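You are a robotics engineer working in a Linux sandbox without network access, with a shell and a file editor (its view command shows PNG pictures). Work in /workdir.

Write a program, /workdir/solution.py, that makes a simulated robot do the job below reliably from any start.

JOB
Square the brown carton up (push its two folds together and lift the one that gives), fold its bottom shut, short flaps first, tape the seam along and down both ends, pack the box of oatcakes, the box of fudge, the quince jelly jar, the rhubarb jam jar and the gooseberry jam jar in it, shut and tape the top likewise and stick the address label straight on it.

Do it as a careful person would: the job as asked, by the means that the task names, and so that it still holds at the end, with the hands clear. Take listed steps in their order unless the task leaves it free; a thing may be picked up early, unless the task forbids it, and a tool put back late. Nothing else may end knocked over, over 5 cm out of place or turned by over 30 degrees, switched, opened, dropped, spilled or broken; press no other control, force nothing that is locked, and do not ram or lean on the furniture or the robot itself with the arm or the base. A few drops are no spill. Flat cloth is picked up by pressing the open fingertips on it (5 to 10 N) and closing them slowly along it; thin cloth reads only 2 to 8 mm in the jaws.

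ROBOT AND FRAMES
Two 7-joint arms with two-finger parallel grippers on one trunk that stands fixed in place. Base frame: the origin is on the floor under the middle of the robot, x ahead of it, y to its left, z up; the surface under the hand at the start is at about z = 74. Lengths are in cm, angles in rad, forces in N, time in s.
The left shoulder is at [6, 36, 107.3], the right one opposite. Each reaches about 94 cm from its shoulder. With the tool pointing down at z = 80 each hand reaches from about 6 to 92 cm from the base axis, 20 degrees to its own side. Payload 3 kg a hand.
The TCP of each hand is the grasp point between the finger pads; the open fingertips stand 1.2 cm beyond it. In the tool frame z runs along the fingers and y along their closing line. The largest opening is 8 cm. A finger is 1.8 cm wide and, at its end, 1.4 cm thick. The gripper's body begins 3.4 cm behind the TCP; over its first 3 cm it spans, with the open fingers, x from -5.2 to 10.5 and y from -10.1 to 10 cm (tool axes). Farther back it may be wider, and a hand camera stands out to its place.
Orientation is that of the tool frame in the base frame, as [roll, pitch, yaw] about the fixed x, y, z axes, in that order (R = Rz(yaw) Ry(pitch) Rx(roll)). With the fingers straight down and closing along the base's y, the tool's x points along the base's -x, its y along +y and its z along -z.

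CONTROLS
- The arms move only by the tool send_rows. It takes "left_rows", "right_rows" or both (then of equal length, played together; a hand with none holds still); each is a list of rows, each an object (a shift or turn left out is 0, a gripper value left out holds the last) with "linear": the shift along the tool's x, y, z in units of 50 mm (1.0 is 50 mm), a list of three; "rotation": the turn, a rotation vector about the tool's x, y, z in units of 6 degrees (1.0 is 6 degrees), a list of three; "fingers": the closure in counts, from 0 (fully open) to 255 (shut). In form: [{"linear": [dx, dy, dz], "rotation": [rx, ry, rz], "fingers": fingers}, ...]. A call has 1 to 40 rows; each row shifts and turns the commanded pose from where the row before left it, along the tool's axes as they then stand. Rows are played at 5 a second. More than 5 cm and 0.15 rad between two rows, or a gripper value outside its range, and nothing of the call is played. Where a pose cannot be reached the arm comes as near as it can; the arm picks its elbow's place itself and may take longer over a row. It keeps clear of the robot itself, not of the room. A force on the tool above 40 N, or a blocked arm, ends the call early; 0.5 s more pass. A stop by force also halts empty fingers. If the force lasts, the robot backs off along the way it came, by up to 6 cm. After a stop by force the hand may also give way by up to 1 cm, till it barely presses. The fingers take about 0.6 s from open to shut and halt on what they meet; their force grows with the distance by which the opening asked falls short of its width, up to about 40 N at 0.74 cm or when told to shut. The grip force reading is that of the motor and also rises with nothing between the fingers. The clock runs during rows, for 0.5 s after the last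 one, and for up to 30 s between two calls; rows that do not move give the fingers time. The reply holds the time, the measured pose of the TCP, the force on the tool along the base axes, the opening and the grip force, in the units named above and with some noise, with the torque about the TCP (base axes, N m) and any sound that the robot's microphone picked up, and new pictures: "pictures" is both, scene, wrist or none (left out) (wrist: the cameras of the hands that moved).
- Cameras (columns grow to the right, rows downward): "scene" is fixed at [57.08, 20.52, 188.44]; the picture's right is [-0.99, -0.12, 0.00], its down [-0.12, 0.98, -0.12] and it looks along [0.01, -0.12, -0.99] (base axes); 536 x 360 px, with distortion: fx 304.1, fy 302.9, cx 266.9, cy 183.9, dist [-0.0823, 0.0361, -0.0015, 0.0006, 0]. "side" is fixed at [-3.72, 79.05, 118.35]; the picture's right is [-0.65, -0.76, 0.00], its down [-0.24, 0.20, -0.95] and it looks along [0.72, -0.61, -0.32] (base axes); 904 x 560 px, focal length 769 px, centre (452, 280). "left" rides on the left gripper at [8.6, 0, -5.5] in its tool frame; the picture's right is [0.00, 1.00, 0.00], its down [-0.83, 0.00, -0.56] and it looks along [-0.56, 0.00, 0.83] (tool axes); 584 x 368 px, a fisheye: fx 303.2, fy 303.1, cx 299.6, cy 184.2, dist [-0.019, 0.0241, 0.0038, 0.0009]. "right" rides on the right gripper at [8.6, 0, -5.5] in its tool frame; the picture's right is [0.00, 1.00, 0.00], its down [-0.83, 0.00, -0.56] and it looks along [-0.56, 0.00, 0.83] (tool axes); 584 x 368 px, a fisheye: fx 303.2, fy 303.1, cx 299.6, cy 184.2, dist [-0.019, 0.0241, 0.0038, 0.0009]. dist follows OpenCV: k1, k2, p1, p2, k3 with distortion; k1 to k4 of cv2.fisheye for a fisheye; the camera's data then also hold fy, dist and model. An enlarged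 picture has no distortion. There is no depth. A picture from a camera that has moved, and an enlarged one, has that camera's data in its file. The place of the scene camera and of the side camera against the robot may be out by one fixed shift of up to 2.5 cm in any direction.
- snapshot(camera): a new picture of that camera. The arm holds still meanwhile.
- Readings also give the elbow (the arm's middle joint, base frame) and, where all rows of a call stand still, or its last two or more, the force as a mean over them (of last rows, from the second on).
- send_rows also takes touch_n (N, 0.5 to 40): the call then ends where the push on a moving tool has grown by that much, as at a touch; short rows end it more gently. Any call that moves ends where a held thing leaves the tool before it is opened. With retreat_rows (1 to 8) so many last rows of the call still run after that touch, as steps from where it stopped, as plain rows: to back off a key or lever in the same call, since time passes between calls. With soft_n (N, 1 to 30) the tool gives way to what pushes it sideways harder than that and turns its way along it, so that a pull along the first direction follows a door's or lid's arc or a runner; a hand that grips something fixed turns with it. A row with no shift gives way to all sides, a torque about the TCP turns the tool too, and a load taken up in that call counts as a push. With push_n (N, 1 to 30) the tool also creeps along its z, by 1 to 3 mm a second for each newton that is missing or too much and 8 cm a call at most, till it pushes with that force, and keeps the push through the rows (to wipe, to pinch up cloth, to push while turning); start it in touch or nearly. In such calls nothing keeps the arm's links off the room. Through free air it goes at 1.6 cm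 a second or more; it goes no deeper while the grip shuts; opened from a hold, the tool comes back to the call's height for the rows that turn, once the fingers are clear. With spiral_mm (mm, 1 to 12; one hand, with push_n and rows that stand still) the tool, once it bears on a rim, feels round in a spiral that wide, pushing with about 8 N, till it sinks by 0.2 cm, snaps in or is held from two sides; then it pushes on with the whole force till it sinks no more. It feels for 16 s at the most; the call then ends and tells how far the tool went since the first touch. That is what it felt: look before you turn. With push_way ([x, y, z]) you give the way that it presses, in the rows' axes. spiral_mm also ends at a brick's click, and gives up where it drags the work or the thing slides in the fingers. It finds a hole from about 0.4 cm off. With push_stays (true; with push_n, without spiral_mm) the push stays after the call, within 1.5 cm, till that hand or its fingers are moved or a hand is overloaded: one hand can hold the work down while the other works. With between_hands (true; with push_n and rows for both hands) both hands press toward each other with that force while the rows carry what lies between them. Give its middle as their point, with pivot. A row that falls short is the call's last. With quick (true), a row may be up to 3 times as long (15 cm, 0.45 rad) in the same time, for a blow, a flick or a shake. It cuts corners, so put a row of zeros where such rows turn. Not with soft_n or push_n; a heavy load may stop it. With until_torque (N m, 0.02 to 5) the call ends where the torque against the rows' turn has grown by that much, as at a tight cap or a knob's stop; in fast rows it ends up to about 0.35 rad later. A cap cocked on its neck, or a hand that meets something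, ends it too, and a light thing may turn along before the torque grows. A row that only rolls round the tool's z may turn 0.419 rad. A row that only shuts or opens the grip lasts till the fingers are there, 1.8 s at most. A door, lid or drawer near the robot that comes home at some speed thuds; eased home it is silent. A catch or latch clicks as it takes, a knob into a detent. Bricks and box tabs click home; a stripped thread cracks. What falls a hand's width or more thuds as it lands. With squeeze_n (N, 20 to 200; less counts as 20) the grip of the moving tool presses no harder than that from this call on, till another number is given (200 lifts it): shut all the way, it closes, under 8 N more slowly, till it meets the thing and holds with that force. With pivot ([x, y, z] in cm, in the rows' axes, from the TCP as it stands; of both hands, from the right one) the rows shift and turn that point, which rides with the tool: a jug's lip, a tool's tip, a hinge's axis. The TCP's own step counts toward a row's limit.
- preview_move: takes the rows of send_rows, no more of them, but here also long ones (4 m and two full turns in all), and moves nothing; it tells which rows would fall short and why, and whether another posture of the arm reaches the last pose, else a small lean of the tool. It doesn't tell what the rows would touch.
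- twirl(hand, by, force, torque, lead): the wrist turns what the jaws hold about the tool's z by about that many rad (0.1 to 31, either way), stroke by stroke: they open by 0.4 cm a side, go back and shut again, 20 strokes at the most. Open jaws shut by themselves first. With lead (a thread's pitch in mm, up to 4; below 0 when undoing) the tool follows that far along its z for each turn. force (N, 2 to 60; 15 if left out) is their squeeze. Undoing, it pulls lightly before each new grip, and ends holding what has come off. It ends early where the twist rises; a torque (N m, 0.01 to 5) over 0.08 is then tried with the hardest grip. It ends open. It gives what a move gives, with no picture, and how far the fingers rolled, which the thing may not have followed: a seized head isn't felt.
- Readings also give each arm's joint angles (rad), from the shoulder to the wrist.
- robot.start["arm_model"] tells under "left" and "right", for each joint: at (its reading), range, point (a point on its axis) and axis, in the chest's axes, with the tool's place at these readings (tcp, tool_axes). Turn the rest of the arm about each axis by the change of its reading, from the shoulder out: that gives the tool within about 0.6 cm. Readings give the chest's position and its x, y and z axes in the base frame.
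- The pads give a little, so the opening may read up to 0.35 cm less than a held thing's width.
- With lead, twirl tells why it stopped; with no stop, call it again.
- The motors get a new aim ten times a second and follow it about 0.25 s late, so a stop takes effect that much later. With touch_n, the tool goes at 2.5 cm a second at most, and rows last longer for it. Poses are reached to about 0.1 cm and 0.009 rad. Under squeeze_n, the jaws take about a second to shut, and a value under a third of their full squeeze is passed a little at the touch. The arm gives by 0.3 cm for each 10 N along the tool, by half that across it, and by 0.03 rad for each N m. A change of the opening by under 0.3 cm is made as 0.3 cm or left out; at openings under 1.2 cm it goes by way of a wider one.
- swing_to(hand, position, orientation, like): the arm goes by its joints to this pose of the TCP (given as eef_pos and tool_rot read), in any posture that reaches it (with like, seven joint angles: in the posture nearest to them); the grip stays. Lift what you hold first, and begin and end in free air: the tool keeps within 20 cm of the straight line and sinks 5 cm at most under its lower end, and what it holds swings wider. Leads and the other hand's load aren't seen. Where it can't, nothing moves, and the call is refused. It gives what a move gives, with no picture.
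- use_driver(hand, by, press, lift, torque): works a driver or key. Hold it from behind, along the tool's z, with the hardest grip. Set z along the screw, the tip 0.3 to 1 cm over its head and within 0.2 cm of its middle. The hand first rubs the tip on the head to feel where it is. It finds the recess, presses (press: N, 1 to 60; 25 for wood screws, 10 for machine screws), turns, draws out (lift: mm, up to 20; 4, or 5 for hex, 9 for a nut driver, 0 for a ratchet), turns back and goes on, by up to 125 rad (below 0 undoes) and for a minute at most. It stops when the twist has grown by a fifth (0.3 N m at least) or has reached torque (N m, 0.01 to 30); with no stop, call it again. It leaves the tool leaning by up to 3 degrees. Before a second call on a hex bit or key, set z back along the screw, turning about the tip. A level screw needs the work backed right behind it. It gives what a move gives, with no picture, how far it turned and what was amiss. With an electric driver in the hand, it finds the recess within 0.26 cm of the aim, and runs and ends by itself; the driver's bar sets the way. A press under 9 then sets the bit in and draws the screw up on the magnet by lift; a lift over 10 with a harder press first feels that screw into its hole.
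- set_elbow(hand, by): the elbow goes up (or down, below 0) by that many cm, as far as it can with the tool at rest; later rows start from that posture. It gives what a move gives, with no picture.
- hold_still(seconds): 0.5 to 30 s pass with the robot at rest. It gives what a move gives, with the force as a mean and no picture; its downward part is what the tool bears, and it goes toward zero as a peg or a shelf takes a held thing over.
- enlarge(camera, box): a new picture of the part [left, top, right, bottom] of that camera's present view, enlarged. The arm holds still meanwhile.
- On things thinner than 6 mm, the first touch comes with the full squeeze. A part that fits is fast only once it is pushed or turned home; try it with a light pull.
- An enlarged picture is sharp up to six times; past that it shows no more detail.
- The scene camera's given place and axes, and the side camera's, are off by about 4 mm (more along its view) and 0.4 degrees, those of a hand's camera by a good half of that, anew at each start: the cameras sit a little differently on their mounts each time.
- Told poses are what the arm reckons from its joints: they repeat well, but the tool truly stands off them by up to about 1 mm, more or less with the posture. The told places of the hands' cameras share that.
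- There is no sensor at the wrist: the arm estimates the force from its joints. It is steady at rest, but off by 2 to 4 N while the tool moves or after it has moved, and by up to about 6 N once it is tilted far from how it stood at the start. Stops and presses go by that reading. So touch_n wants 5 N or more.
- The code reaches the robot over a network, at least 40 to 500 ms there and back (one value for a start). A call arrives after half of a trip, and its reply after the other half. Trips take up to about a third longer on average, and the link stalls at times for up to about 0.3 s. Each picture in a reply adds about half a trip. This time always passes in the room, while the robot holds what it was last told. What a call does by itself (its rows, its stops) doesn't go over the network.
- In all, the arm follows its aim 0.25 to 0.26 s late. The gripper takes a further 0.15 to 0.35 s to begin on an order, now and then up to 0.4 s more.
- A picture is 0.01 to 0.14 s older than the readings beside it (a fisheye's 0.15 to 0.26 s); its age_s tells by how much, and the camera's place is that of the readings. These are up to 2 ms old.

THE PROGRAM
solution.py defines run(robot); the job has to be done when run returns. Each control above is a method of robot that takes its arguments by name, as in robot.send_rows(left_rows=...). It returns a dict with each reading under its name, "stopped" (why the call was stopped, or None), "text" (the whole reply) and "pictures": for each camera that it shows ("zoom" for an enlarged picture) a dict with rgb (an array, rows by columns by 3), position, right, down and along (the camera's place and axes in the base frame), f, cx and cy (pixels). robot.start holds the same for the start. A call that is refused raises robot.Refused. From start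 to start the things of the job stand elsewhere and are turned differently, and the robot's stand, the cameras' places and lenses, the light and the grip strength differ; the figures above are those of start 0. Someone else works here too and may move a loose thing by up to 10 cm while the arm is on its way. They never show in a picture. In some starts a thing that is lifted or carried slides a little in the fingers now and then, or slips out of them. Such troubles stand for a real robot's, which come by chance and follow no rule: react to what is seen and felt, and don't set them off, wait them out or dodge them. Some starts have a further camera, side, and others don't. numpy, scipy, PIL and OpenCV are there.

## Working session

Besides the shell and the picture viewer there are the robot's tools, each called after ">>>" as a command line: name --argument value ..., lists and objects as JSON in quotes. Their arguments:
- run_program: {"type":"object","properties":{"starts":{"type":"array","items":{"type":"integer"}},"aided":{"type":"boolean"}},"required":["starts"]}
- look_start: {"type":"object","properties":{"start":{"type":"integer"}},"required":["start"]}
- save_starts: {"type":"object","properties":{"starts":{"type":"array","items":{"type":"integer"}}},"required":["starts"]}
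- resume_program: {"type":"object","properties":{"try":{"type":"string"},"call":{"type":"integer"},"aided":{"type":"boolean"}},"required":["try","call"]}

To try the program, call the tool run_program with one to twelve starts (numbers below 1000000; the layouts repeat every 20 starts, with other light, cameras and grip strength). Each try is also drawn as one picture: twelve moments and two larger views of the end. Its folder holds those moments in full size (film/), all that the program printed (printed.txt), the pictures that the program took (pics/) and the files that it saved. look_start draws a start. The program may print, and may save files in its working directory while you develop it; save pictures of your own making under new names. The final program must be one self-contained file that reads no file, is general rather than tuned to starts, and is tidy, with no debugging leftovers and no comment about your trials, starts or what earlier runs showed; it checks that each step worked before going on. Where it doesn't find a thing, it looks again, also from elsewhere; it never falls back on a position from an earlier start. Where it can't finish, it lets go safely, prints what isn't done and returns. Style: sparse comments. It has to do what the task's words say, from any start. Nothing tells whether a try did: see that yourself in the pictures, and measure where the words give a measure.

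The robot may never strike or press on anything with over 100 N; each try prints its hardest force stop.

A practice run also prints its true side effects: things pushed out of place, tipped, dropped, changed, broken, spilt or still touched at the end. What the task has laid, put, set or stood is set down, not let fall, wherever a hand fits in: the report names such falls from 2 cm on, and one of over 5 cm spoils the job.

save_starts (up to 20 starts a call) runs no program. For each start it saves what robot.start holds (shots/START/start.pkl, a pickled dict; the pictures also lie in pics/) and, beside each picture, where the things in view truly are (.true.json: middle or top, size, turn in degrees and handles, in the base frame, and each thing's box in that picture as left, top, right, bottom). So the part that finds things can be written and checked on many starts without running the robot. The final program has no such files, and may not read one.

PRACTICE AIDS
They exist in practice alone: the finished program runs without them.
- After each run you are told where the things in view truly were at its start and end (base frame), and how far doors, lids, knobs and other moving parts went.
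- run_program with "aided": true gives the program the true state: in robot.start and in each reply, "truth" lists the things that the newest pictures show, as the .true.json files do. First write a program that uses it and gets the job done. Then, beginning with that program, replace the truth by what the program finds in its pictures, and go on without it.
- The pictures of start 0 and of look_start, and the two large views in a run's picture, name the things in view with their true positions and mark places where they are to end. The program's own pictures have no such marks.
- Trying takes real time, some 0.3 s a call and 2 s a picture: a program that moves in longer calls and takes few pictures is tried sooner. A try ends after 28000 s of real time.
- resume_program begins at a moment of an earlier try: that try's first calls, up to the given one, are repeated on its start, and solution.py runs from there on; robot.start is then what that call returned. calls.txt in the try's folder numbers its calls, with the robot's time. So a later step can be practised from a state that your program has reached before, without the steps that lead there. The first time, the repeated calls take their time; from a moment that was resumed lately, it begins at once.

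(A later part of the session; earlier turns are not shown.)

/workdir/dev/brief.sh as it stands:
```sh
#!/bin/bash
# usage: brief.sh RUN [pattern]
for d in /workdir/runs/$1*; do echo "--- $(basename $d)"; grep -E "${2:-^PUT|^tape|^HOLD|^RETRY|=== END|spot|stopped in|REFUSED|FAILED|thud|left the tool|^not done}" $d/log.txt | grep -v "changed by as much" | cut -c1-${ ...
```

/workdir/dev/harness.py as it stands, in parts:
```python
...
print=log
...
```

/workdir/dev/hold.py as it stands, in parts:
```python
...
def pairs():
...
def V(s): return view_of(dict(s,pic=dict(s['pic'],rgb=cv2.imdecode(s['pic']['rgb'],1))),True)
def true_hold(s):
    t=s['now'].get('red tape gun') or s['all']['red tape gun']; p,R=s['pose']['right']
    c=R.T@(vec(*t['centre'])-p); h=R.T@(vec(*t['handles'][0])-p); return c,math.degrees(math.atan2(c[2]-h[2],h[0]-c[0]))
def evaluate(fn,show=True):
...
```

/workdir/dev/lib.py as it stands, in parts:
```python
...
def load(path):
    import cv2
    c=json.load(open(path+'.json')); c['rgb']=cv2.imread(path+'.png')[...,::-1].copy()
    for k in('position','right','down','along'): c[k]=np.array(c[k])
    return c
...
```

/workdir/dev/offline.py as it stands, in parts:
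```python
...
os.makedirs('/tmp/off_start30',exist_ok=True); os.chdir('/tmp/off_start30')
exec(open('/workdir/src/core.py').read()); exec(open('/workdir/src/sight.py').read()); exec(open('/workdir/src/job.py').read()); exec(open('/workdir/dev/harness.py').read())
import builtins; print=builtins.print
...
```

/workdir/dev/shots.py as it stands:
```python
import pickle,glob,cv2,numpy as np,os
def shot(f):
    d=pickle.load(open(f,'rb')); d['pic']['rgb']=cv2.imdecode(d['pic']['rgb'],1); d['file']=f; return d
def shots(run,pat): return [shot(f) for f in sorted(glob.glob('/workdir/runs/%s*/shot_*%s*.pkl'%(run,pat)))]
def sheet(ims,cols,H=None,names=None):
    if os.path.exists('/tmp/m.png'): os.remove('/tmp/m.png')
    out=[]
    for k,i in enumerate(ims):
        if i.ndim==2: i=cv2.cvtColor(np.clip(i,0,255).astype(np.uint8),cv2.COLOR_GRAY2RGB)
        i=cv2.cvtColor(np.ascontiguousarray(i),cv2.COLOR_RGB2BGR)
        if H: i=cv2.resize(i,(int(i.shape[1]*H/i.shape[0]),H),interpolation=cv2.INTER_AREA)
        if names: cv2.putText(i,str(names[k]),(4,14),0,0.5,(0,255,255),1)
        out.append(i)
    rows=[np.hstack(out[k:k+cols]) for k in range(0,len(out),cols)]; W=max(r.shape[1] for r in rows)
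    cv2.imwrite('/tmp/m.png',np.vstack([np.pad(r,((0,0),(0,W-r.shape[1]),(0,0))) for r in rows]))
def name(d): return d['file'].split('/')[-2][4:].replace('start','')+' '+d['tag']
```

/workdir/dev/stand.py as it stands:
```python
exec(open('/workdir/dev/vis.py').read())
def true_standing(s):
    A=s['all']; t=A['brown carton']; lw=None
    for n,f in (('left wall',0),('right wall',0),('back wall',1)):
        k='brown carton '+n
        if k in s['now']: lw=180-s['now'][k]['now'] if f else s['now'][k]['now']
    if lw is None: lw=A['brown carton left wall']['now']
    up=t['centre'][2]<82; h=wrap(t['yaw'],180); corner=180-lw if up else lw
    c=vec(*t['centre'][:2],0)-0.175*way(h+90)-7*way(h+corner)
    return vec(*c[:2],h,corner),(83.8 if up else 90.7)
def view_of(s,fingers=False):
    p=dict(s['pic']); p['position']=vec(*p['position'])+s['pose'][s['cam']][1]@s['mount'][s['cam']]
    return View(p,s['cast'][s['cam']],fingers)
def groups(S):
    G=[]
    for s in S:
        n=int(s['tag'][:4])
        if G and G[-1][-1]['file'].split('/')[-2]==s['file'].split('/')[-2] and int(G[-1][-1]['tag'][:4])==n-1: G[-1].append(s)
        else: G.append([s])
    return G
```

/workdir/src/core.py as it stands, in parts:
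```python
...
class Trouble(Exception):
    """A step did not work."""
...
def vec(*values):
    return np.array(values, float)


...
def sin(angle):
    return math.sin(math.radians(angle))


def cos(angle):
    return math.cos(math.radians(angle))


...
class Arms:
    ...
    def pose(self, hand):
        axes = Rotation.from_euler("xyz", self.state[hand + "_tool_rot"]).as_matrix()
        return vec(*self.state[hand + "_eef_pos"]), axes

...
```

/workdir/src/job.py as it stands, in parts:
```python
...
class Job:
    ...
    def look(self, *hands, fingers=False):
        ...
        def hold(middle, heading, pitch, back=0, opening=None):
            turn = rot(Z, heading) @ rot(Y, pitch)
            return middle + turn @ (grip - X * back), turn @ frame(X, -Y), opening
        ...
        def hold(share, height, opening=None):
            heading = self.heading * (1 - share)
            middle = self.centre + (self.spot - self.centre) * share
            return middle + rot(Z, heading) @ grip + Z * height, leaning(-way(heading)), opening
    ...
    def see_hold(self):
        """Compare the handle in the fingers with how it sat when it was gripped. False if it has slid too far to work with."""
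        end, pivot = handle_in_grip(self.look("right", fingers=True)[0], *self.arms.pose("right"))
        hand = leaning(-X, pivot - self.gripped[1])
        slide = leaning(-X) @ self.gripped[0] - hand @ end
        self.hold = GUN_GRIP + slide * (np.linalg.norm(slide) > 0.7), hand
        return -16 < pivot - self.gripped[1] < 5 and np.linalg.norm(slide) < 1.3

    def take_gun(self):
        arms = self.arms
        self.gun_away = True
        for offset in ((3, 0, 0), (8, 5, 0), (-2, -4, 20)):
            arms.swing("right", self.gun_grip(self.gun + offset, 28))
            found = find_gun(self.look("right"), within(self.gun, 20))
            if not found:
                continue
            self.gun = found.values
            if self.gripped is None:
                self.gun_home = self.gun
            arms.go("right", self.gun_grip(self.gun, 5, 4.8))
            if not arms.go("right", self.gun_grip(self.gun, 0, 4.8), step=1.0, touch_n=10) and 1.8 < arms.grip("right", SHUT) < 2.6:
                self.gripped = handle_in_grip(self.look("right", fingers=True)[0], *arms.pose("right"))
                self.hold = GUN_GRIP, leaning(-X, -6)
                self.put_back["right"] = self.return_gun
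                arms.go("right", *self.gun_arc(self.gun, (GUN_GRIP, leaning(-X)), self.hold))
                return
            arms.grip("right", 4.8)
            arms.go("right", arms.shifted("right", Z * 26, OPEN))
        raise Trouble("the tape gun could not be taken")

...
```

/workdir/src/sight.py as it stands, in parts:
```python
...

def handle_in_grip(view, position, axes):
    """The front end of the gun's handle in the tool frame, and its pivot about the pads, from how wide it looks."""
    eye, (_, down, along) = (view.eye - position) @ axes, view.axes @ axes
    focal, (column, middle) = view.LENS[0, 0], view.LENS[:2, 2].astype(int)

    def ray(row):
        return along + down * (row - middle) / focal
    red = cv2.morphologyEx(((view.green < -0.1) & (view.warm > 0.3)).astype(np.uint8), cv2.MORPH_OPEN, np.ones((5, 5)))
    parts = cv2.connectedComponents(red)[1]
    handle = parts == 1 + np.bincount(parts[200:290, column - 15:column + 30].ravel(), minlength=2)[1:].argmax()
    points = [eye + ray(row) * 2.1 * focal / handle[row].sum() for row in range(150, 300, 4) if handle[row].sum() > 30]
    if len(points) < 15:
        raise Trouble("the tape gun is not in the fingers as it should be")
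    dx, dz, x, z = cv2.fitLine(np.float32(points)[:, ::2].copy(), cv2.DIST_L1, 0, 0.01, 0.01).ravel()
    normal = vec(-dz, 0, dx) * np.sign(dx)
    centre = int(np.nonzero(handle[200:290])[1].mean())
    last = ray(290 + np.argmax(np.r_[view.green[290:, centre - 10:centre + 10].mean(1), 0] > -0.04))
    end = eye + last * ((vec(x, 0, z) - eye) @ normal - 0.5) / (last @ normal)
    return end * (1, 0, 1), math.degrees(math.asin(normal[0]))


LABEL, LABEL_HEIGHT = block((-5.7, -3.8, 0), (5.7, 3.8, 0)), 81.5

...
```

View /tmp/m.png

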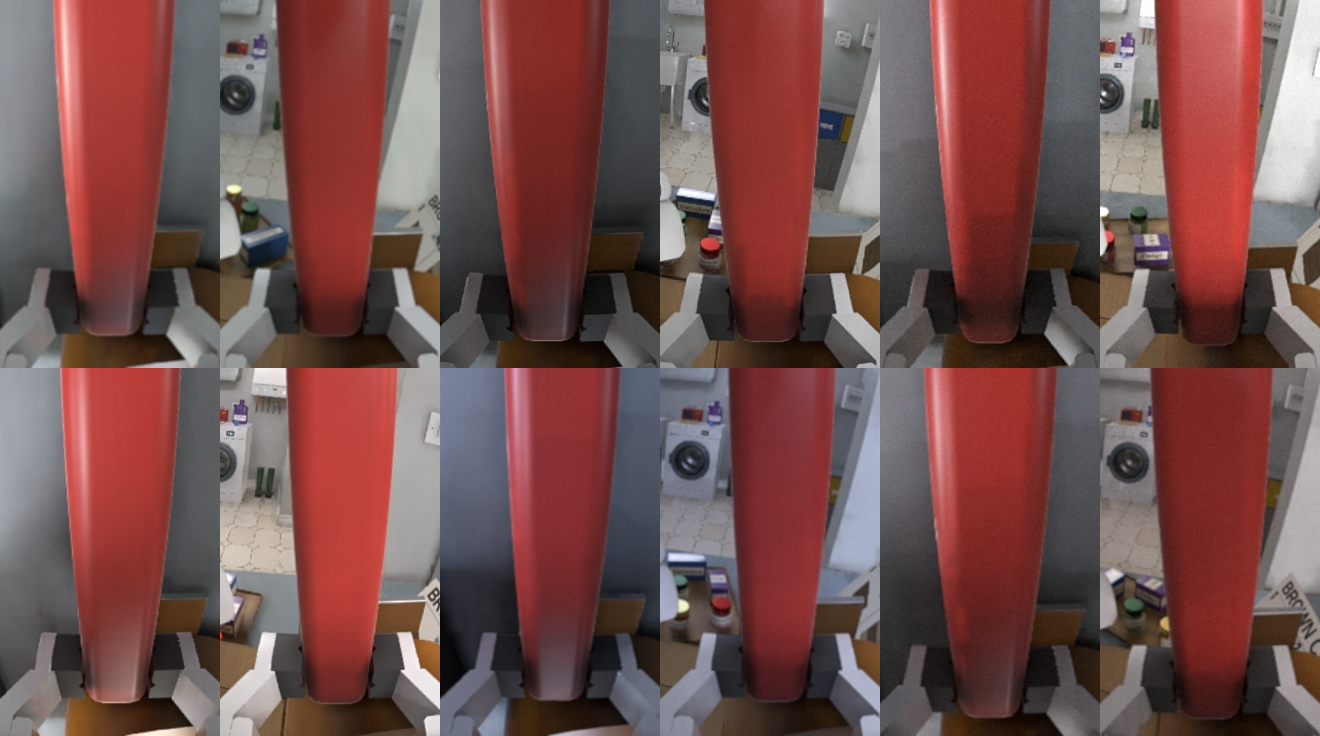

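```bash
cd /workdir; cat > /tmp/b.py <<'EOF'
__name__='x'
exec(open('/workdir/dev/hold.py').read())
P=pairs()
seen={}
for ref,s in P:
    k=s['file'].split('/')[-2]
    if k not in seen: seen[k]=(ref,s)
W,H=220,110
img=np.full((H*12,W*6,3),255,np.uint8)
def plot(i,j,curves,lo,hi):
    for c,col in zip(curves,((0,0,255),(0,160,0),(0,0,0))):
        pts=np.c_[j*W+np.linspace(0,W-8,len(c)),i*H+H-2-(np.clip(c,lo,hi)-lo)/(hi-lo)*(H-6)].astype(np.int32)
        cv2.polylines(img,[pts],False,col,1)
    y=int(i*H+H-2-(0-lo)/(hi-lo)*(H-6)); cv2.line(img,(j*W,y),(j*W+W-8,y),(200,200,200),1)
for n,(k,(ref,s)) in enumerate(list(seen.items())[::2]):
    for m,x in enumerate((ref,s)):
        v=V(x); gb=v.green+v.warm/2; rg=v.warm/2-v.green
        plot(n,m,[rg[330:430,395:415].mean(1),gb[330:430,395:415].mean(1),v.light[330:430,395:415].mean(1)/2-1.3],-.3,1.3)
        plot(n,2+m,[rg[95:105,320:500].mean(0),gb[95:105,320:500].mean(0)],-.3,1.3)
        plot(n,4+m,[rg[245:255,320:500].mean(0),gb[245:255,320:500].mean(0)],-.3,1.3)
    cv2.putText(img,k[:11],(0,n*H+12),0,.4,(255,0,0))
cv2.imwrite('/tmp/m.png',img)
EOF
python3 /tmp/b.py
```

```text
(no output)
```

View /tmp/m.png

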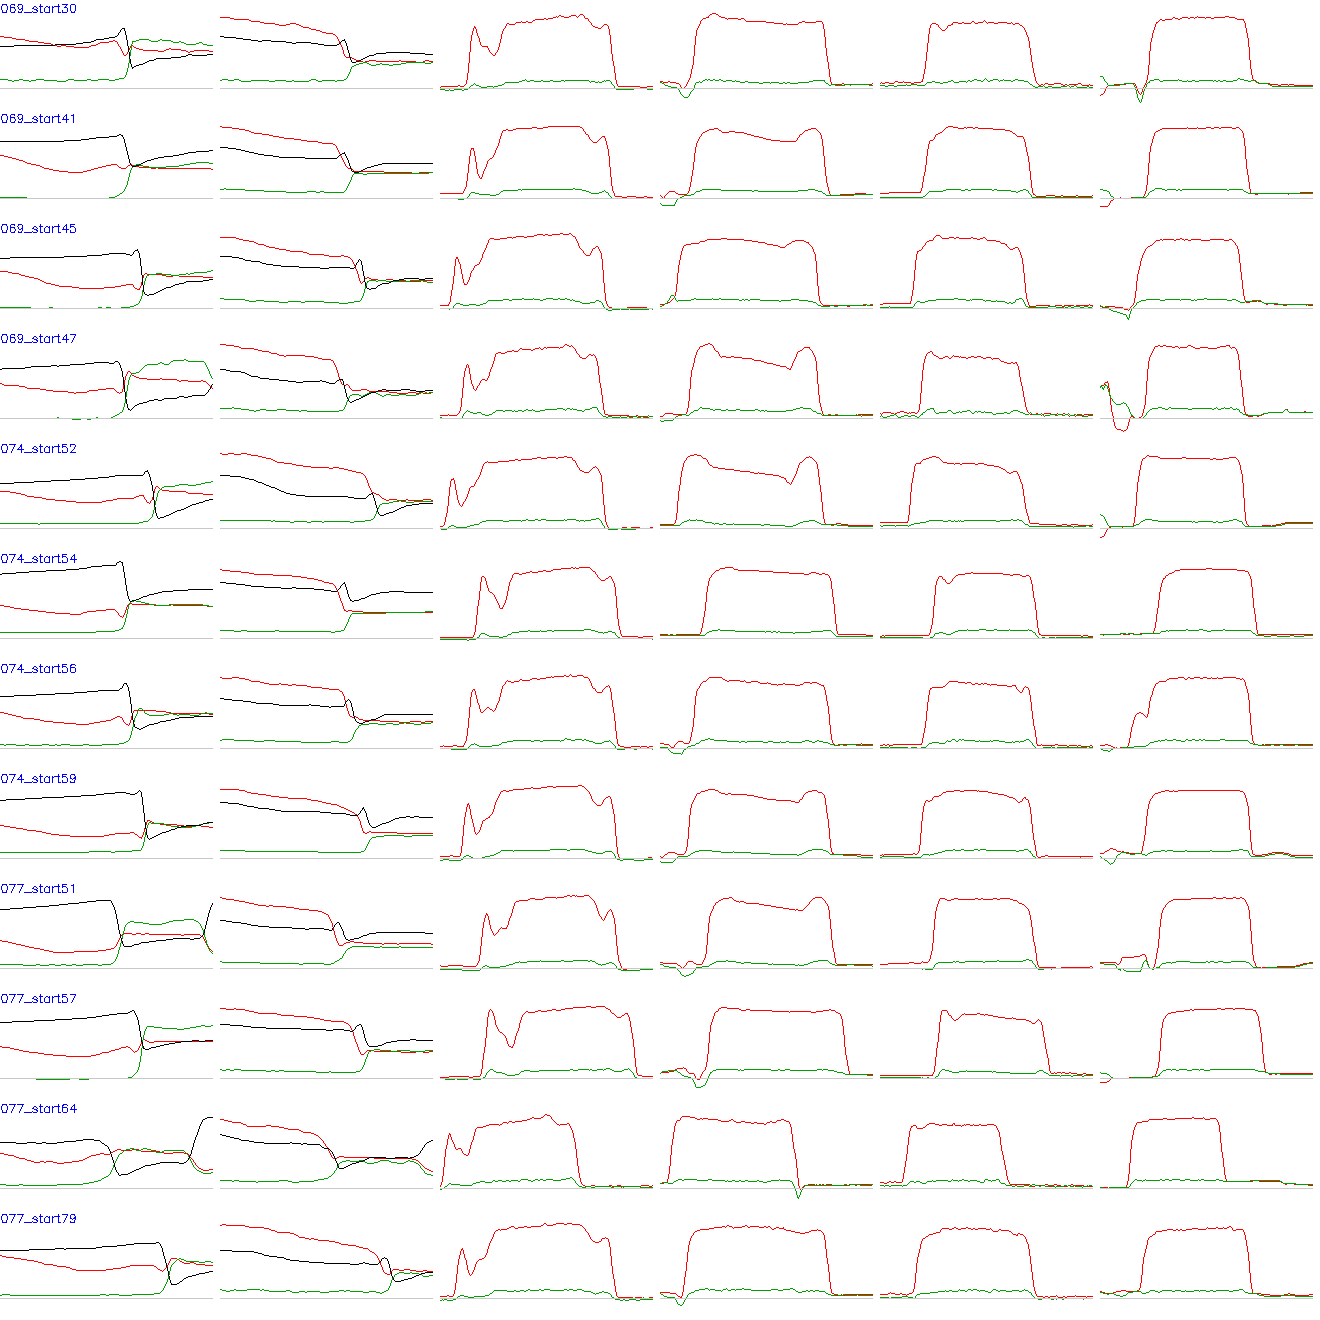

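```bash
cd /workdir; cat > /tmp/a.py <<'EOF'
__name__='x'
exec(open('/workdir/dev/hold.py').read())
def new(view, position, axes, rows=(50,170), thr=0.3):
    eye, (_, down, along) = (view.eye - position) @ axes, view.axes @ axes
    focal, (column, middle) = view.LENS[0, 0], view.LENS[:2, 2].astype(int)
    def ray(row):
        return along + down * (row - middle) / focal
    redness, brownness = view.warm / 2 - view.green, view.warm / 2 + view.green
    red = cv2.morphologyEx(((redness > thr) & (brownness < 0.25)).astype(np.uint8), cv2.MORPH_CLOSE, np.ones((1, 9)))
    parts = cv2.connectedComponents(cv2.morphologyEx(red, cv2.MORPH_OPEN, np.ones((15, 15))))[1]
    handle = parts == 1 + np.bincount(parts[150:290, column - 15:column + 30].ravel(), minlength=2)[1:].argmax()
    points = np.array([eye + ray(row) * 2.1 * focal / handle[row].sum() for row in range(*rows, 4) if handle[row].sum() > 30])
    pivot = -np.median(np.degrees(np.arctan2(points[:, 2]-Z0, points[:, 0])))
    normal = vec(sin(pivot), 0, cos(pivot))
    centre = int(np.nonzero(handle[250:290])[1].mean())
    last = ray(290 + np.argmax(np.r_[brownness[290:, centre - 10:centre + 10].mean(1), 1] > 0.25))
    return (eye - last * (eye @ normal + 0.4) / (last @ normal)) * (1, 0, 1), pivot
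import functools
_V=V; C={}
def V(s):
    if s['file'] not in C: C[s['file']]=_V(s)
    return C[s['file']]
_P=pairs(); pairs=lambda:_P
for Z0 in (0,):
  for rows in ((50,170),(20,100),(100,200)):
    for thr in (0.25,0.35,0.45):
        print(rows,thr)
        E,A=evaluate(lambda v,p,a:new(v,p,a,rows,thr))
EOF
python3 /tmp/a.py | grep -v "^true slide"
```

```text
(50, 170) 0.25
89 pivot err [-2.6 -1.9 -0.6  0.6  1. ] true pivot [-8.6 -3.2 -2.7 -1.9 -0.5] ref [-0.3 -0.2 -0.   0.2  0.4]
slide x err [-0.45 -0.24  0.11  0.5   0.83] z err [-0.19 -0.08  0.    0.05  0.14]
(50, 170) 0.35
89 pivot err [-2.7 -2.  -0.7  0.6  1. ] true pivot [-8.6 -3.2 -2.7 -1.9 -0.5] ref [-0.3 -0.2 -0.   0.2  0.4]
slide x err [-0.45 -0.23  0.1   0.5   0.83] z err [-0.19 -0.09 -0.    0.05  0.14]
(50, 170) 0.45
89 pivot err [-2.7 -1.9 -0.7  0.5  1. ] true pivot [-8.6 -3.2 -2.7 -1.9 -0.5] ref [-0.3 -0.2 -0.   0.2  0.4]
slide x err [-0.43 -0.23  0.1   0.49  0.81] z err [-0.18 -0.09  0.    0.06  0.14]
(20, 100) 0.25
89 pivot err [-2.5 -1.8 -0.6  0.5  1. ] true pivot [-8.6 -3.2 -2.7 -1.9 -0.5] ref [-0.3 -0.2 -0.   0.2  0.4]
slide x err [-0.46 -0.22  0.1   0.49  0.82] z err [-0.19 -0.08  0.    0.05  0.14]
(20, 100) 0.35
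89 pivot err [-2.6 -1.8 -0.6  0.5  1. ] true pivot [-8.6 -3.2 -2.7 -1.9 -0.5] ref [-0.3 -0.2 -0.   0.2  0.4]
slide x err [-0.44 -0.22  0.1   0.48  0.79] z err [-0.18 -0.09  0.    0.05  0.14]
(20, 100) 0.45
89 pivot err [-2.5 -1.9 -0.6  0.5  1. ] true pivot [-8.6 -3.2 -2.7 -1.9 -0.5] ref [-0.3 -0.2 -0.   0.2  0.4]
slide x err [-0.42 -0.21  0.09  0.47  0.78] z err [-0.17 -0.09  0.    0.06  0.14]
(100, 200) 0.25
89 pivot err [-3.1 -2.  -0.7  0.6  1.2] true pivot [-8.6 -3.2 -2.7 -1.9 -0.5] ref [-0.3 -0.2 -0.   0.2  0.4]
slide x err [-0.49 -0.24  0.11  0.51  0.9 ] z err [-0.21 -0.08  0.    0.05  0.14]
(100, 200) 0.35
89 pivot err [-3.  -2.1 -0.8  0.6  1. ] true pivot [-8.6 -3.2 -2.7 -1.9 -0.5] ref [-0.3 -0.2 -0.   0.2  0.4]
slide x err [-0.45 -0.23  0.11  0.5   0.83] z err [-0.19 -0.08 -0.    0.05  0.14]
(100, 200) 0.45
89 pivot err [-3.1 -2.1 -0.8  0.5  1.1] true pivot [-8.6 -3.2 -2.7 -1.9 -0.5] ref [-0.3 -0.2 -0.   0.2  0.4]
slide x err [-0.46 -0.22  0.11  0.49  0.84] z err [-0.19 -0.09  0.    0.06  0.14]
```

```bash
cd /workdir; sed -i '/^for Z0/,$d' /tmp/a.py; cat >> /tmp/a.py <<'EOF'
Z0=0
E,A=evaluate(lambda v,p,a:new(v,p,a,(20,120),0.35))
seen=set()
print('run  est_piv true_piv | est slide x z | true slide x z | e0 | e1 | widths | y tilt')
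for e,a,(ref,s) in zip(E,A,_P):
    if e[0] in seen: continue
    seen.add(e[0])
    c0,c1=true_hold(ref)[0],true_hold(s)[0]
    print(e[0],np.round(a[:2],1),np.round(a[3:5],2),np.round(a[5:7],2),np.round(a[7:],2),np.round(c0,2),np.round(c1,2))
EOF
python3 /tmp/a.py
```

```text
89 pivot err [-2.6 -1.8 -0.7  0.5  1. ] true pivot [-8.6 -3.2 -2.7 -1.9 -0.5] ref [-0.3 -0.2 -0.   0.2  0.4]
slide x err [-0.46 -0.23  0.1   0.48  0.79] z err [-0.18 -0.09  0.    0.05  0.14]
true slide x [-1.12 -0.17 -0.01  0.06  0.11] z [-0.14 -0.06 -0.    0.08  0.14]
run  est_piv true_piv | est slide x z | true slide x z | e0 | e1 | widths | y tilt
069_start30 [-2.1 -1.9] [ 0.04 -0.  ] [0.03 0.08] [-1.67 -0.37 -1.61 -0.44] [-3.94  1.69  1.27] [-3.96  1.7   1.22]
069_start39 [-2.1 -2.5] [-0.21  0.  ] [0.03 0.03] [-1.53 -0.39 -1.73 -0.45] [-4.17  1.75  1.34] [-4.19  1.69  1.19]
069_start41 [-4.5 -2.1] [ 0.58 -0.01] [0.04 0.12] [-1.39 -0.39 -0.77 -0.45] [-3.97  1.72  1.38] [-3.98  1.72  1.35]
069_start42 [-2.7 -2.7] [ 0.04 -0.  ] [0.06 0.07] [-1.8  -0.35 -1.74 -0.44] [-4.    1.69  1.36] [-4.    1.7   1.24]
069_start45 [-4.  -2.8] [ 0.5  -0.02] [ 0.07 -0.01] [-1.95 -0.32 -1.42 -0.44] [-3.91  1.67  1.43] [-3.9   1.76  1.23]
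069_start46 [-5.4 -3.5] [ 0.17 -0.  ] [ 0.01 -0.01] [-1.74 -0.39 -1.53 -0.54] [-4.65  1.75  1.38] [-4.72  1.77  1.08]
069_start47 [-2.5 -2.4] [-0.12 -0.  ] [0.04 0.01] [-1.15 -0.41 -1.25 -0.47] [-4.04  1.75  1.39] [-4.05  1.73  1.23]
069_start48 [-3.9 -2.9] [ 0.34 -0.02] [0.01 0.12] [-2.52 -0.27 -2.15 -0.43] [-4.11  1.82  1.37] [-4.17  1.64  1.28]
074_start52 [-2.4 -3.2] [ 0.02 -0.  ] [0.07 0.03] [-2.89 -0.21 -2.86 -0.33] [-4.16  1.76  1.31] [-4.16  1.72  1.11]
074_start53 [-2.2 -2.8] [-0.28  0.01] [0.02 0.01] [-1.6  -0.37 -1.86 -0.43] [-4.1   1.75  1.41] [-4.14  1.76  1.22]
074_start54 [-2.3 -2.8] [-0.08 -0.  ] [-0.08 -0.08] [-1.27 -0.41 -1.33 -0.46] [-4.03  1.7   1.4 ] [-4.18  1.69  1.12]
074_start55 [-3.9 -3. ] [ 0.31 -0.  ] [0.02 0.  ] [-1.38 -0.38 -1.05 -0.45] [-3.83  1.73  1.41] [-3.88  1.73  1.21]
074_start56 [-4.1 -2.2] [ 0.66 -0.02] [0.06 0.03] [-1.77 -0.35 -1.08 -0.45] [-3.95  1.71  1.38] [-3.94  1.73  1.26]
074_start57 [-3.2 -1.8] [ 0.21 -0.01] [-0.03 -0.  ] [-2.05 -0.32 -1.82 -0.43] [-4.04  1.7   1.34] [-4.11  1.73  1.21]
074_start59 [-3.3 -2.6] [ 0.04 -0.  ] [-0.05 -0.05] [-2.13 -0.3  -2.07 -0.42] [-4.12  1.7   1.35] [-4.22  1.68  1.11]
077_start50 [-5.  -2.4] [ 0.42 -0.  ] [ 0.   -0.06] [-1.35 -0.39 -0.89 -0.47] [-4.03  1.63  1.37] [-4.08  1.78  1.14]
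077_start51 [-3.3 -2.5] [-0.2  -0.01] [ 0.04 -0.06] [-0.67 -0.42 -0.85 -0.47] [-4.09  1.67  1.39] [-4.11  1.81  1.16]
077_start53 [-4.8 -5.2] [-0.77  0.01] [-0.54  0.02] [-1.41 -0.37 -2.15 -0.54] [-3.89  1.81  1.4 ] [-4.54  1.71  1.02]
077_start57 [-3.5 -3.1] [ 0.07 -0.  ] [ 0.01 -0.06] [-1.95 -0.32 -1.85 -0.44] [-4.08  1.74  1.39] [-4.14  1.69  1.11]
077_start58 [-3.3 -2.4] [0.26 0.  ] [ 0.01 -0.04] [-1.11 -0.41 -0.83 -0.46] [-3.96  1.72  1.38] [-4.01  1.75  1.17]
077_start64 [-2.7 -2.1] [0.01 0.  ] [-0.15 -0.04] [-0.8  -0.43 -0.77 -0.47] [-3.97  1.76  1.39] [-4.17  1.67  1.21]
077_start69 [-3.7 -2.5] [ 0.29 -0.  ] [0.08 0.09] [-1.56 -0.37 -1.24 -0.46] [-4.06  1.72  1.37] [-4.04  1.7   1.29]
077_start79 [-2.2 -2.4] [-0.24  0.01] [-0.01 -0.02] [-2.86 -0.23 -3.09 -0.33] [-4.22  1.75  1.35] [-4.28  1.79  1.15]
```

```bash
cd /workdir; cat >> /tmp/a.py <<'EOF'
print('eye in tool frame by old method')
for ref,s in _P[::9]:
    print(s['file'].split('/')[-2],*[np.round((V(x).eye-x['pose']['right'][0])@x['pose']['right'][1],2) for x in (ref,s)],*[np.round(V(x).axes[2]@x['pose']['right'][1],3) for x in (ref,s)])
EOF
python3 /tmp/a.py | tail -11
sed -i 's/    eye, (_, down, along) = .*/    eye, down, along = vec(8.6, 0, -5.5), vec(-0.83, 0, -0.56), vec(-0.56, 0, 0.83)/' /tmp/a.py; python3 /tmp/a.py | head -27 | cut -c1-90
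```

```text
eye in tool frame by old method
069_start30 [ 8.51 -0.24 -5.51] [ 8.61 -0.01 -5.59] [-0.56  0.    0.83] [-0.56  0.    0.83]
069_start39 [ 8.78  0.21 -5.47] [ 8.77  0.22 -5.53] [-0.56 -0.    0.83] [-0.56  0.    0.83]
069_start45 [ 8.71  0.3  -5.47] [ 8.71  0.09 -5.31] [-0.56 -0.    0.83] [-0.56  0.    0.83]
069_start46 [ 8.94  0.25 -5.52] [ 8.89  0.02 -5.33] [-0.56 -0.    0.83] [-0.56  0.    0.83]
074_start52 [ 8.47 -0.02 -5.52] [ 8.51  0.19 -5.64] [-0.56 -0.    0.83] [-0.56  0.    0.83]
074_start55 [ 8.55  0.21 -5.53] [ 8.63  0.43 -5.47] [-0.56 -0.    0.83] [-0.57 -0.    0.82]
074_start59 [ 8.69 -0.13 -5.51] [ 8.6  -0.26 -5.45] [-0.56  0.    0.83] [-0.56 -0.    0.83]
077_start51 [ 9.05 -0.26 -5.53] [ 9.   -0.38 -5.49] [-0.56  0.    0.83] [-0.56 -0.    0.83]
077_start57 [ 8.73 -0.27 -5.48] [ 8.66 -0.32 -5.46] [-0.56 -0.    0.83] [-0.56  0.    0.83]
077_start64 [ 8.74  0.56 -5.54] [ 8.87  0.71 -5.53] [-0.56 -0.    0.83] [-0.56 -0.    0.83]
89 pivot err [-1.1 -0.9 -0.4  0.   0.4] true pivot [-8.6 -3.2 -2.7 -1.9 -0.5] ref [-0.3 -0
slide x err [-0.19 -0.11  0.04  0.16  0.25] z err [-0.14 -0.08 -0.    0.06  0.14]
true slide x [-1.12 -0.17 -0.01  0.06  0.11] z [-0.14 -0.06 -0.    0.08  0.14]
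run  est_piv true_piv | est slide x z | true slide x z | e0 | e1 | widths | y tilt
069_start30 [-2.7 -1.9] [ 0.04 -0.  ] [0.03 0.08] [-1.4  -0.38 -1.34 -0.45] [-3.94  1.69  
069_start39 [-2.6 -2.5] [-0.06  0.  ] [0.03 0.03] [-1.66 -0.39 -1.7  -0.46] [-4.17  1.75  
069_start41 [-2.9 -2.1] [ 0.05 -0.  ] [0.04 0.12] [-1.38 -0.39 -1.31 -0.46] [-3.97  1.72  
069_start42 [-2.8 -2.7] [ 0.02 -0.  ] [0.06 0.07] [-1.79 -0.35 -1.74 -0.44] [-4.    1.69  
069_start45 [-2.9 -2.8] [ 0.12 -0.01] [ 0.07 -0.01] [-2.01 -0.31 -1.87 -0.42] [-3.91  1.67
069_start46 [-4.4 -3.5] [-0.06  0.  ] [ 0.01 -0.01] [-1.97 -0.4  -1.99 -0.56] [-4.65  1.75
069_start47 [-3.1 -2.4] [-0.02 -0.  ] [0.04 0.01] [-1.2  -0.42 -1.2  -0.48] [-4.04  1.75  
069_start48 [-2.9 -2.9] [ 0.04 -0.  ] [0.01 0.12] [-2.53 -0.27 -2.47 -0.4 ] [-4.11  1.82  
074_start52 [-3.  -3.2] [ 0.19 -0.01] [0.07 0.03] [-2.5  -0.25 -2.29 -0.38] [-4.16  1.76  
074_start53 [-3.1 -2.8] [-0.07  0.  ] [0.02 0.01] [-1.34 -0.38 -1.39 -0.45] [-4.1   1.75  
074_start54 [-3.1 -2.8] [0.04 0.  ] [-0.08 -0.08] [-1.28 -0.41 -1.22 -0.47] [-4.03  1.7   
074_start55 [-3.2 -3. ] [ 0.04 -0.  ] [0.02 0.  ] [-1.2  -0.39 -1.13 -0.45] [-3.83  1.73  
074_start56 [-2.9 -2.2] [ 0.07 -0.  ] [0.06 0.03] [-1.57 -0.36 -1.48 -0.44] [-3.95  1.71  
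074_start57 [-2.9 -1.8] [ 0.11 -0.  ] [-0.03 -0.  ] [-1.98 -0.32 -1.85 -0.42] [-4.04  1.7 
074_start59 [-3.1 -2.6] [ 0.07 -0.  ] [-0.05 -0.05] [-2.1  -0.3  -2.01 -0.41] [-4.12  1.7 
077_start50 [-3.5 -2.4] [ 0.02 -0.  ] [ 0.   -0.06] [-1.44 -0.39 -1.4  -0.48] [-4.03  1.63
077_start51 [-3.5 -2.5] [-0.08 -0.  ] [ 0.04 -0.06] [-1.05 -0.43 -1.11 -0.5 ] [-4.09  1.67
077_start53 [-5.6 -5.2] [-0.64  0.01] [-0.54  0.02] [-1.14 -0.38 -1.74 -0.54] [-3.89  1.81
077_start57 [-3.4 -3.1] [ 0.07 -0.  ] [ 0.01 -0.06] [-1.91 -0.33 -1.82 -0.44] [-4.08  1.74
077_start58 [-2.7 -2.4] [-0. -0.] [ 0.01 -0.04] [-0.9  -0.41 -0.89 -0.45] [-3.96  1.72  1.
077_start64 [-2.9 -2.1] [-0.05 -0.  ] [-0.15 -0.04] [-0.91 -0.44 -0.94 -0.49] [-3.97  1.76
077_start69 [-2.8 -2.5] [ 0.03 -0.  ] [0.08 0.09] [-1.89 -0.37 -1.84 -0.46] [-4.06  1.72  
077_start79 [-3.1 -2.4] [ 0.19 -0.01] [-0.01 -0.02] [-3.02 -0.22 -2.81 -0.38] [-4.22  1.75
```

```bash
cd /workdir; python3 - <<'EOF'
s=open('src/sight.py').read()
a=s.index('def handle_in_grip'); b=s.index('LABEL, LABEL_HEIGHT')
s=s[:a]+'''def handle_in_grip(view):
    """The front end of the gun's handle in the tool frame, and its pivot about the pads, from how wide it looks."""
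    eye, down, along = vec(8.6, 0, -5.5), vec(-0.83, 0, -0.56), vec(-0.56, 0, 0.83)
    focal, (column, middle) = view.LENS[0, 0], view.LENS[:2, 2].astype(int)

    def ray(row):
        return along + down * (row - middle) / focal
    redness, brownness = view.warm / 2 - view.green, view.warm / 2 + view.green
    red = cv2.morphologyEx(((redness > 0.35) & (brownness < 0.25)).astype(np.uint8), cv2.MORPH_CLOSE, np.ones((1, 9)))
    parts = cv2.connectedComponents(cv2.morphologyEx(red, cv2.MORPH_OPEN, np.ones((15, 15))))[1]
    handle = parts == 1 + np.bincount(parts[150:290, column - 15:column + 30].ravel(), minlength=2)[1:].argmax()
    points = np.array([eye + ray(row) * 2.1 * focal / handle[row].sum() for row in range(40, 160, 4) if handle[row].sum() > 30])
    if len(points) < 15 or not handle[230:290].any():
        raise Trouble("the tape gun is not in the fingers as it should be")
    pivot = -np.median(np.degrees(np.arctan2(points[:, 2], points[:, 0])))
    normal = vec(sin(pivot), 0, cos(pivot))
    centre = int(np.nonzero(handle[230:290])[1].mean())
    last = ray(290 + np.argmax(np.r_[brownness[290:, centre - 10:centre + 10].mean(1), 1] > 0.25))
    return eye - last * (eye @ normal + 0.4) / (last @ normal), pivot


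'''+s[b:]
open('src/sight.py','w').write(s)
s=open('src/job.py').read()
s=s.replace('''handle_in_grip(self.look("right", fingers=True)[0], *self.arms.pose("right"))''','''handle_in_grip(*self.look("right", fingers=True))''')
s=s.replace('''handle_in_grip(self.look("right", fingers=True)[0], *arms.pose("right"))''','''handle_in_grip(*self.look("right", fingers=True))''')
s=s.replace("slide * (np.linalg.norm(slide) > 0.7)","slide * (np.linalg.norm(slide) > 0.25)")
open('src/job.py','w').write(s)
EOF
sed -i 's/fn(V(ref),\*ref\[.pose.\]\[.right.\])/fn(V(ref))/; s/fn(V(s),\*s\[.pose.\]\[.right.\])/fn(V(s))/' dev/hold.py; python3 dev/hold.py
cat dev/stand.py; dev/brief.sh 077_start69 "SEE|RETRY|STEP" | tail -32
```

```text
89 pivot err [-1.2 -0.9 -0.4  0.   0.3] true pivot [-8.6 -3.2 -2.7 -1.9 -0.5] ref [-0.3 -0.2 -0.   0.2  0.4]
slide x err [-0.19 -0.11  0.04  0.17  0.25] z err [-0.14 -0.08 -0.    0.06  0.14]
true slide x [-1.12 -0.17 -0.01  0.06  0.11] z [-0.14 -0.06 -0.    0.08  0.14]
exec(open('/workdir/dev/vis.py').read())
def true_standing(s):
    A=s['all']; t=A['brown carton']; lw=None
    for n,f in (('left wall',0),('right wall',0),('back wall',1)):
        k='brown carton '+n
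        if k in s['now']: lw=180-s['now'][k]['now'] if f else s['now'][k]['now']
    if lw is None: lw=A['brown carton left wall']['now']
    up=t['centre'][2]<82; h=wrap(t['yaw'],180); corner=180-lw if up else lw
    c=vec(*t['centre'][:2],0)-0.175*way(h+90)-7*way(h+corner)
    return vec(*c[:2],h,corner),(83.8 if up else 90.7)
def view_of(s,fingers=False):
    p=dict(s['pic']); p['position']=vec(*p['position'])+s['pose'][s['cam']][1]@s['mount'][s['cam']]
    return View(p,s['cast'][s['cam']],fingers)
def groups(S):
    G=[]
    for s in S:
        n=int(s['tag'][:4])
        if G and G[-1][-1]['file'].split('/')[-2]==s['file'].split('/')[-2] and int(G[-1][-1]['tag'][:4])==n-1: G[-1].append(s)
        else: G.append([s])
    return G
SEE [54.98 -1.54  3.69] -> [54.8  -1.71  4.45] 0 [] [364 0.009 0.17] [174 0.095 0.26] cpu 1.0 | true [54.5, 5.8, 84.4] -87.0/93 bb=90 bt=0 Bw=93 fb=90 ft=1 rb=90 rt=-0 rw=87
SEE [54.    0.    4.45] -> [53.45 -0.1   4.83] 1 [93.  0. -0.  1.  2.] [170 0.051 0.41] [551 0.000 0.06] cpu 1.0 | true [52.6, 7.1, 79.0] 4.0/90 bt=-0 Bw=93 fb=90 ft=1 lt=0 lw=87 rt=-0 rw=87
=== STEP 6 packing call 191 t=377
SEE [53.45 -0.1   4.83] -> [53.48 -0.07  4.69] 0 [93.  1. -1.  1.  2.] [550 0.000 0.07] cpu 0.8 | true [52.6, 7.1, 79.0] 4.0/90 bt=-0 Bw=93 fb=90 ft=1 lt=0 lw=87 rt=-0 rw=87
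SEE [53.48 -0.07  4.69] -> [53.23  0.12  4.69] 0 [ 93.   0. -71.   1. -71.] [614 0.000 0.08] cpu 0.8 | true [52.3, 7.1, 79.0] 5.0/90 bt=-69 Bw=93 fb=90 ft=-70 lt=0 lw=87 rt=0 rw=87
SEE [53.23  0.12  4.69] -> [53.34 -0.03  4.67] 0 [ 93.   1. -69.   1. -69.] [231 0.000 0.13] cpu 0.5 | true [52.3, 7.1, 79.0] 5.0/90 bt=-69 fb=90 ft=-70 lt=0 lw=87 rt=0
SEE [53.34 -0.03  4.67] -> [53.43 -0.17  4.21] 0 [ 92.   1. -49.   1. -69.] [242 0.006 0.07] cpu 0.5 | true [52.4, 6.9, 79.0] 4.0/90 bt=-69 Bw=93 fb=90 ft=-70 lt=0 rt=0
SEE [53.43 -0.17  4.21] -> [53.43 -0.32  4.11] 0 [ 92.   2. -69.   0. -69.] [222 0.002 0.19] cpu 0.5 | true [52.5, 6.8, 79.0] 4.0/90 bt=-68 fb=90 ft=-70 rb=90 rt=0 rw=87
SEE [53.43 -0.32  4.11] -> [53.41 -0.29  4.19] 0 [ 92.   1. -70.   1. -70.] [218 0.001 0.23] cpu 0.5 | true [52.5, 6.8, 79.0] 4.0/90 bt=-68 Bw=93 ft=-70 lt=0 rt=0 rw=87
SEE [53.41 -0.29  4.19] -> [53.49 -0.09  3.79] 0 [ 92.   2. -50.   0. -69.] [230 0.007 0.10] cpu 0.3 | true [52.5, 6.9, 79.0] 4.0/90 bt=-68 fb=90 ft=-70 lt=0 rb=90 rt=0 rw=87
=== STEP 7 shutting and taping the top call 304 t=566
SEE [53.49 -0.09  3.79] -> [53.26 -0.29  3.86] 0 [ 93.   1. -75.   2. -69.] [600 0.004 0.11] cpu 0.4 | true [52.5, 6.9, 79.0] 4.0/90 bt=-68 Bw=93 fb=90 ft=-70 lt=0 lw=87 rt=0 rw=87
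SEE [53.26 -0.29  3.86] -> [53.29 -0.29  3.66] 0 [ 93.  55. -73.  54. -69.] [458 0.003 0.09] cpu 0.5 | true [52.5, 6.9, 79.0] 4.0/90 bt=-68 Bw=93 fb=90 ft=-70 lt=51 lw=87 rt=51 rw=87
SEE [53.29 -0.29  3.66] -> [53.11 -0.04  3.45] 0 [94. 47. 44. 58. 90.] [152 0.000 0.10] cpu 0.3 | true [52.5, 7.1, 79.0] 4.0/90 bt=90 Bw=93 fb=90 ft=90 lb=90 lt=90 lw=87 rt=90
RETRY Trouble('the flaps sprang open') [('seal', 1434), ('shut', 1145), ('check_shut', 1150)] [152 0.000 0.10]
SEE [53.11 -0.04  3.45] -> [53.27 -0.08  4.  ] 0 [94. 69. 35. 72. 38.] [457 0.001 0.02] cpu 0.4 | true [52.5, 7.1, 79.0] 4.0/90 bt=36 Bw=93 fb=90 ft=34 lt=88 lw=87 rt=88 rw=87
SEE [53.27 -0.08  4.  ] -> [53.1   0.02  3.75] 0 [94. 55. 46. 57. 92.] [150 0.000 0.10] cpu 0.3 | true [52.5, 7.1, 79.0] 4.0/90 bt=90 Bw=93 fb=90 ft=90 lb=90 lt=90 lw=87 rt=90
RETRY Trouble('the flaps sprang open') [('seal', 1434), ('shut', 1145), ('check_shut', 1150)] [150 0.000 0.10]
SEE [53.1   0.02  3.75] -> [53.25 -0.06  4.2 ] 0 [93. 69. 36. 73. 38.] [460 0.001 0.01] cpu 0.4 | true [52.4, 7.1, 79.0] 4.0/90 bt=36 Bw=93 fb=90 ft=35 lt=88 lw=87 rt=88 rw=87
SEE [53.25 -0.06  4.2 ] -> [53.1   0.06  3.79] 0 [94. 53. 46. 54. 91.] [152 0.000 0.10] cpu 0.3 | true [52.4, 7.1, 79.0] 4.0/90 bt=90 Bw=93 fb=90 ft=90 lb=90 lt=90 lw=87 rt=90
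RETRY Trouble('the flaps sprang open') [('seal', 1434), ('shut', 1145), ('check_shut', 1150)] [152 0.000 0.10]
SEE [53.1   0.06  3.79] -> [53.28 -0.02  4.23] 0 [93. 79. 36. 51. 39.] [445 0.003 0.02] cpu 0.5 | true [52.4, 7.1, 79.0] 4.0/90 bt=36 Bw=93 fb=90 ft=35 lt=88 lw=87 rt=88 rw=87
SEE [53.28 -0.02  4.23] -> [53.09 -0.02  3.82] 0 [94. 55. 45. 54. 91.] [152 0.000 0.10] cpu 0.3 | true [52.4, 7.1, 79.0] 4.0/90 bt=90 Bw=93 fb=90 ft=90 lb=90 lt=90 lw=87 rt=90
RETRY Trouble('the flaps sprang open') [('seal', 1434), ('shut', 1145), ('check_shut', 1150)] [152 0.000 0.10]
SEE [53.09 -0.02  3.82] -> [53.29 -0.05  3.98] 0 [93. 60. 36. 72. 38.] [447 0.002 0.02] cpu 0.5 | true [52.4, 7.1, 79.0] 4.0/90 bt=36 Bw=93 fb=90 ft=35 lt=88 lw=87 rt=88 rw=87
SEE [53.29 -0.05  3.98] -> [53.04  0.05  3.79] 0 [94. 58. 45. 56. 90.] [152 0.000 0.10] cpu 0.3 | true [52.4, 7.1, 79.0] 4.0/90 bt=90 Bw=93 fb=90 ft=90 lb=90 lt=90 lw=87 rt=90
RETRY Trouble('the flaps sprang open') [('seal', 1434), ('shut', 1145), ('check_shut', 1150)] [152 0.000 0.10]
SEE [53.04  0.05  3.79] -> [53.24 -0.06  4.29] 0 [93. 72. 35. 36. 38.] [444 0.005 0.00] cpu 0.5 | true [52.4, 7.1, 79.0] 4.0/90 bb=90 bt=36 Bw=93 ft=35 lt=88 lw=87 rt=88 rw=87
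SEE [53.24 -0.06  4.29] -> [53.11  0.07  3.76] 0 [94. 58. 45. 55. 90.] [152 0.000 0.10] cpu 0.4 | true [52.4, 7.1, 79.0] 4.0/90 bt=90 Bw=93 fb=90 ft=90 lb=90 lt=90 lw=87 rt=90
RETRY Trouble('the flaps sprang open') [('seal', 1434), ('shut', 1145), ('check_shut', 1150)] [152 0.000 0.10]
SEE [53.11  0.07  3.76] -> [53.23  0.01  4.16] 0 [94. 65. 35. 71. 38.] [449 0.002 0.02] cpu 0.6 | true [52.4, 7.1, 79.0] 4.0/90 bb=90 bt=36 Bw=93 ft=35 lt=88 lw=87 rt=88 rw=87
SEE [53.23  0.01  4.16] -> [53.1   0.01  3.52] 0 [95. 51. 45. 54. 91.] [154 0.000 0.10] cpu 0.4 | true [52.4, 7.1, 79.0] 4.0/90 bt=90 Bw=93 fb=90 ft=90 lb=90 lt=90 lw=87 rt=90
```

```bash
cd /workdir; grep -h -B1 "sprang open" runs/06[3-9]*/log.txt runs/07*/log.txt | grep SEE | cut -c1-200 | sed 's/cpu.*| true//' | awk '{k=$2 $3; if (!(k in s)) print; s[k]=1}' | head -20; ls runs/077_start69 | grep check_shut | head -3; cat dev/vis.py | head -40
```

```text
SEE [53.29 -0.29  3.66] -> [53.11 -0.04  3.45] 0 [94. 47. 44. 58. 90.] [152 0.000 0.10]  [52.5, 7.1, 79.0] 4.0/90 bt=90 Bw=93 fb=90 ft=90 lb=90 lt=90 lw=87 rt=90
SEE [53.27 -0.08  4.  ] -> [53.1   0.02  3.75] 0 [94. 55. 46. 57. 92.] [150 0.000 0.10]  [52.5, 7.1, 79.0] 4.0/90 bt=90 Bw=93 fb=90 ft=90 lb=90 lt=90 lw=87 rt=90
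SEE [53.25 -0.06  4.2 ] -> [53.1   0.06  3.79] 0 [94. 53. 46. 54. 91.] [152 0.000 0.10]  [52.4, 7.1, 79.0] 4.0/90 bt=90 Bw=93 fb=90 ft=90 lb=90 lt=90 lw=87 rt=90
SEE [53.28 -0.02  4.23] -> [53.09 -0.02  3.82] 0 [94. 55. 45. 54. 91.] [152 0.000 0.10]  [52.4, 7.1, 79.0] 4.0/90 bt=90 Bw=93 fb=90 ft=90 lb=90 lt=90 lw=87 rt=90
SEE [53.29 -0.05  3.98] -> [53.04  0.05  3.79] 0 [94. 58. 45. 56. 90.] [152 0.000 0.10]  [52.4, 7.1, 79.0] 4.0/90 bt=90 Bw=93 fb=90 ft=90 lb=90 lt=90 lw=87 rt=90
SEE [53.24 -0.06  4.29] -> [53.11  0.07  3.76] 0 [94. 58. 45. 55. 90.] [152 0.000 0.10]  [52.4, 7.1, 79.0] 4.0/90 bt=90 Bw=93 fb=90 ft=90 lb=90 lt=90 lw=87 rt=90
SEE [53.23  0.01  4.16] -> [53.1   0.01  3.52] 0 [95. 51. 45. 54. 91.] [154 0.000 0.10]  [52.4, 7.1, 79.0] 4.0/90 bt=90 Bw=93 fb=90 ft=90 lb=90 lt=90 lw=87 rt=90
shot_024_0102_check_shut_right.pkl
shot_069_0337_check_shut_right.pkl
shot_072_0355_check_shut_right.pkl
import sys,time; sys.path.insert(0,'/workdir/dev')
from shots import *
exec(open('/workdir/src/core.py').read()); exec(open('/workdir/src/sight.py').read())
np.set_printoptions(precision=2,suppress=True,linewidth=190)
def rgb_of(pic,v):
    K=np.array([[pic['f'],0,pic['cx']],[0,pic['fy'],pic['cy']],[0,0,1]])
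    return cv2.remap(pic['rgb'],*cv2.fisheye.initUndistortRectifyMap(K,np.array(pic['dist']),np.eye(3),v.LENS,v.known.shape[::-1],cv2.CV_32FC1),cv2.INTER_LINEAR)
def draw(im,v,solids,col=(0,255,0)):
    m,part=v.outline(solids); e=(cv2.dilate(m,np.ones((3,3)))-m)>0; im[part][e]=col; return im
def bystart(run,pat=''):
    D={}
    for s in shots(run,pat): D.setdefault(int(name(s).split()[0]),[]).append(s)
    return D
```

```bash
cd /workdir; cat > /tmp/b.py <<'EOF'
__name__='x'
exec(open('/workdir/dev/hold.py').read())
fs=sorted(glob.glob('/workdir/runs/077_start69/shot_*check_shut*'))[:2]+sorted(glob.glob('/workdir/runs/077_start57/shot_*check_shut*'))[:2]
t=[cv2.imdecode(pickle.load(open(f,'rb'))['pic']['rgb'],1)[...,::-1] for f in fs]
cv2.imwrite('/tmp/m.png',np.vstack([np.hstack(t[:2]),np.hstack(t[2:])]))
EOF
python3 /tmp/b.py
```

```text
(no output)
```

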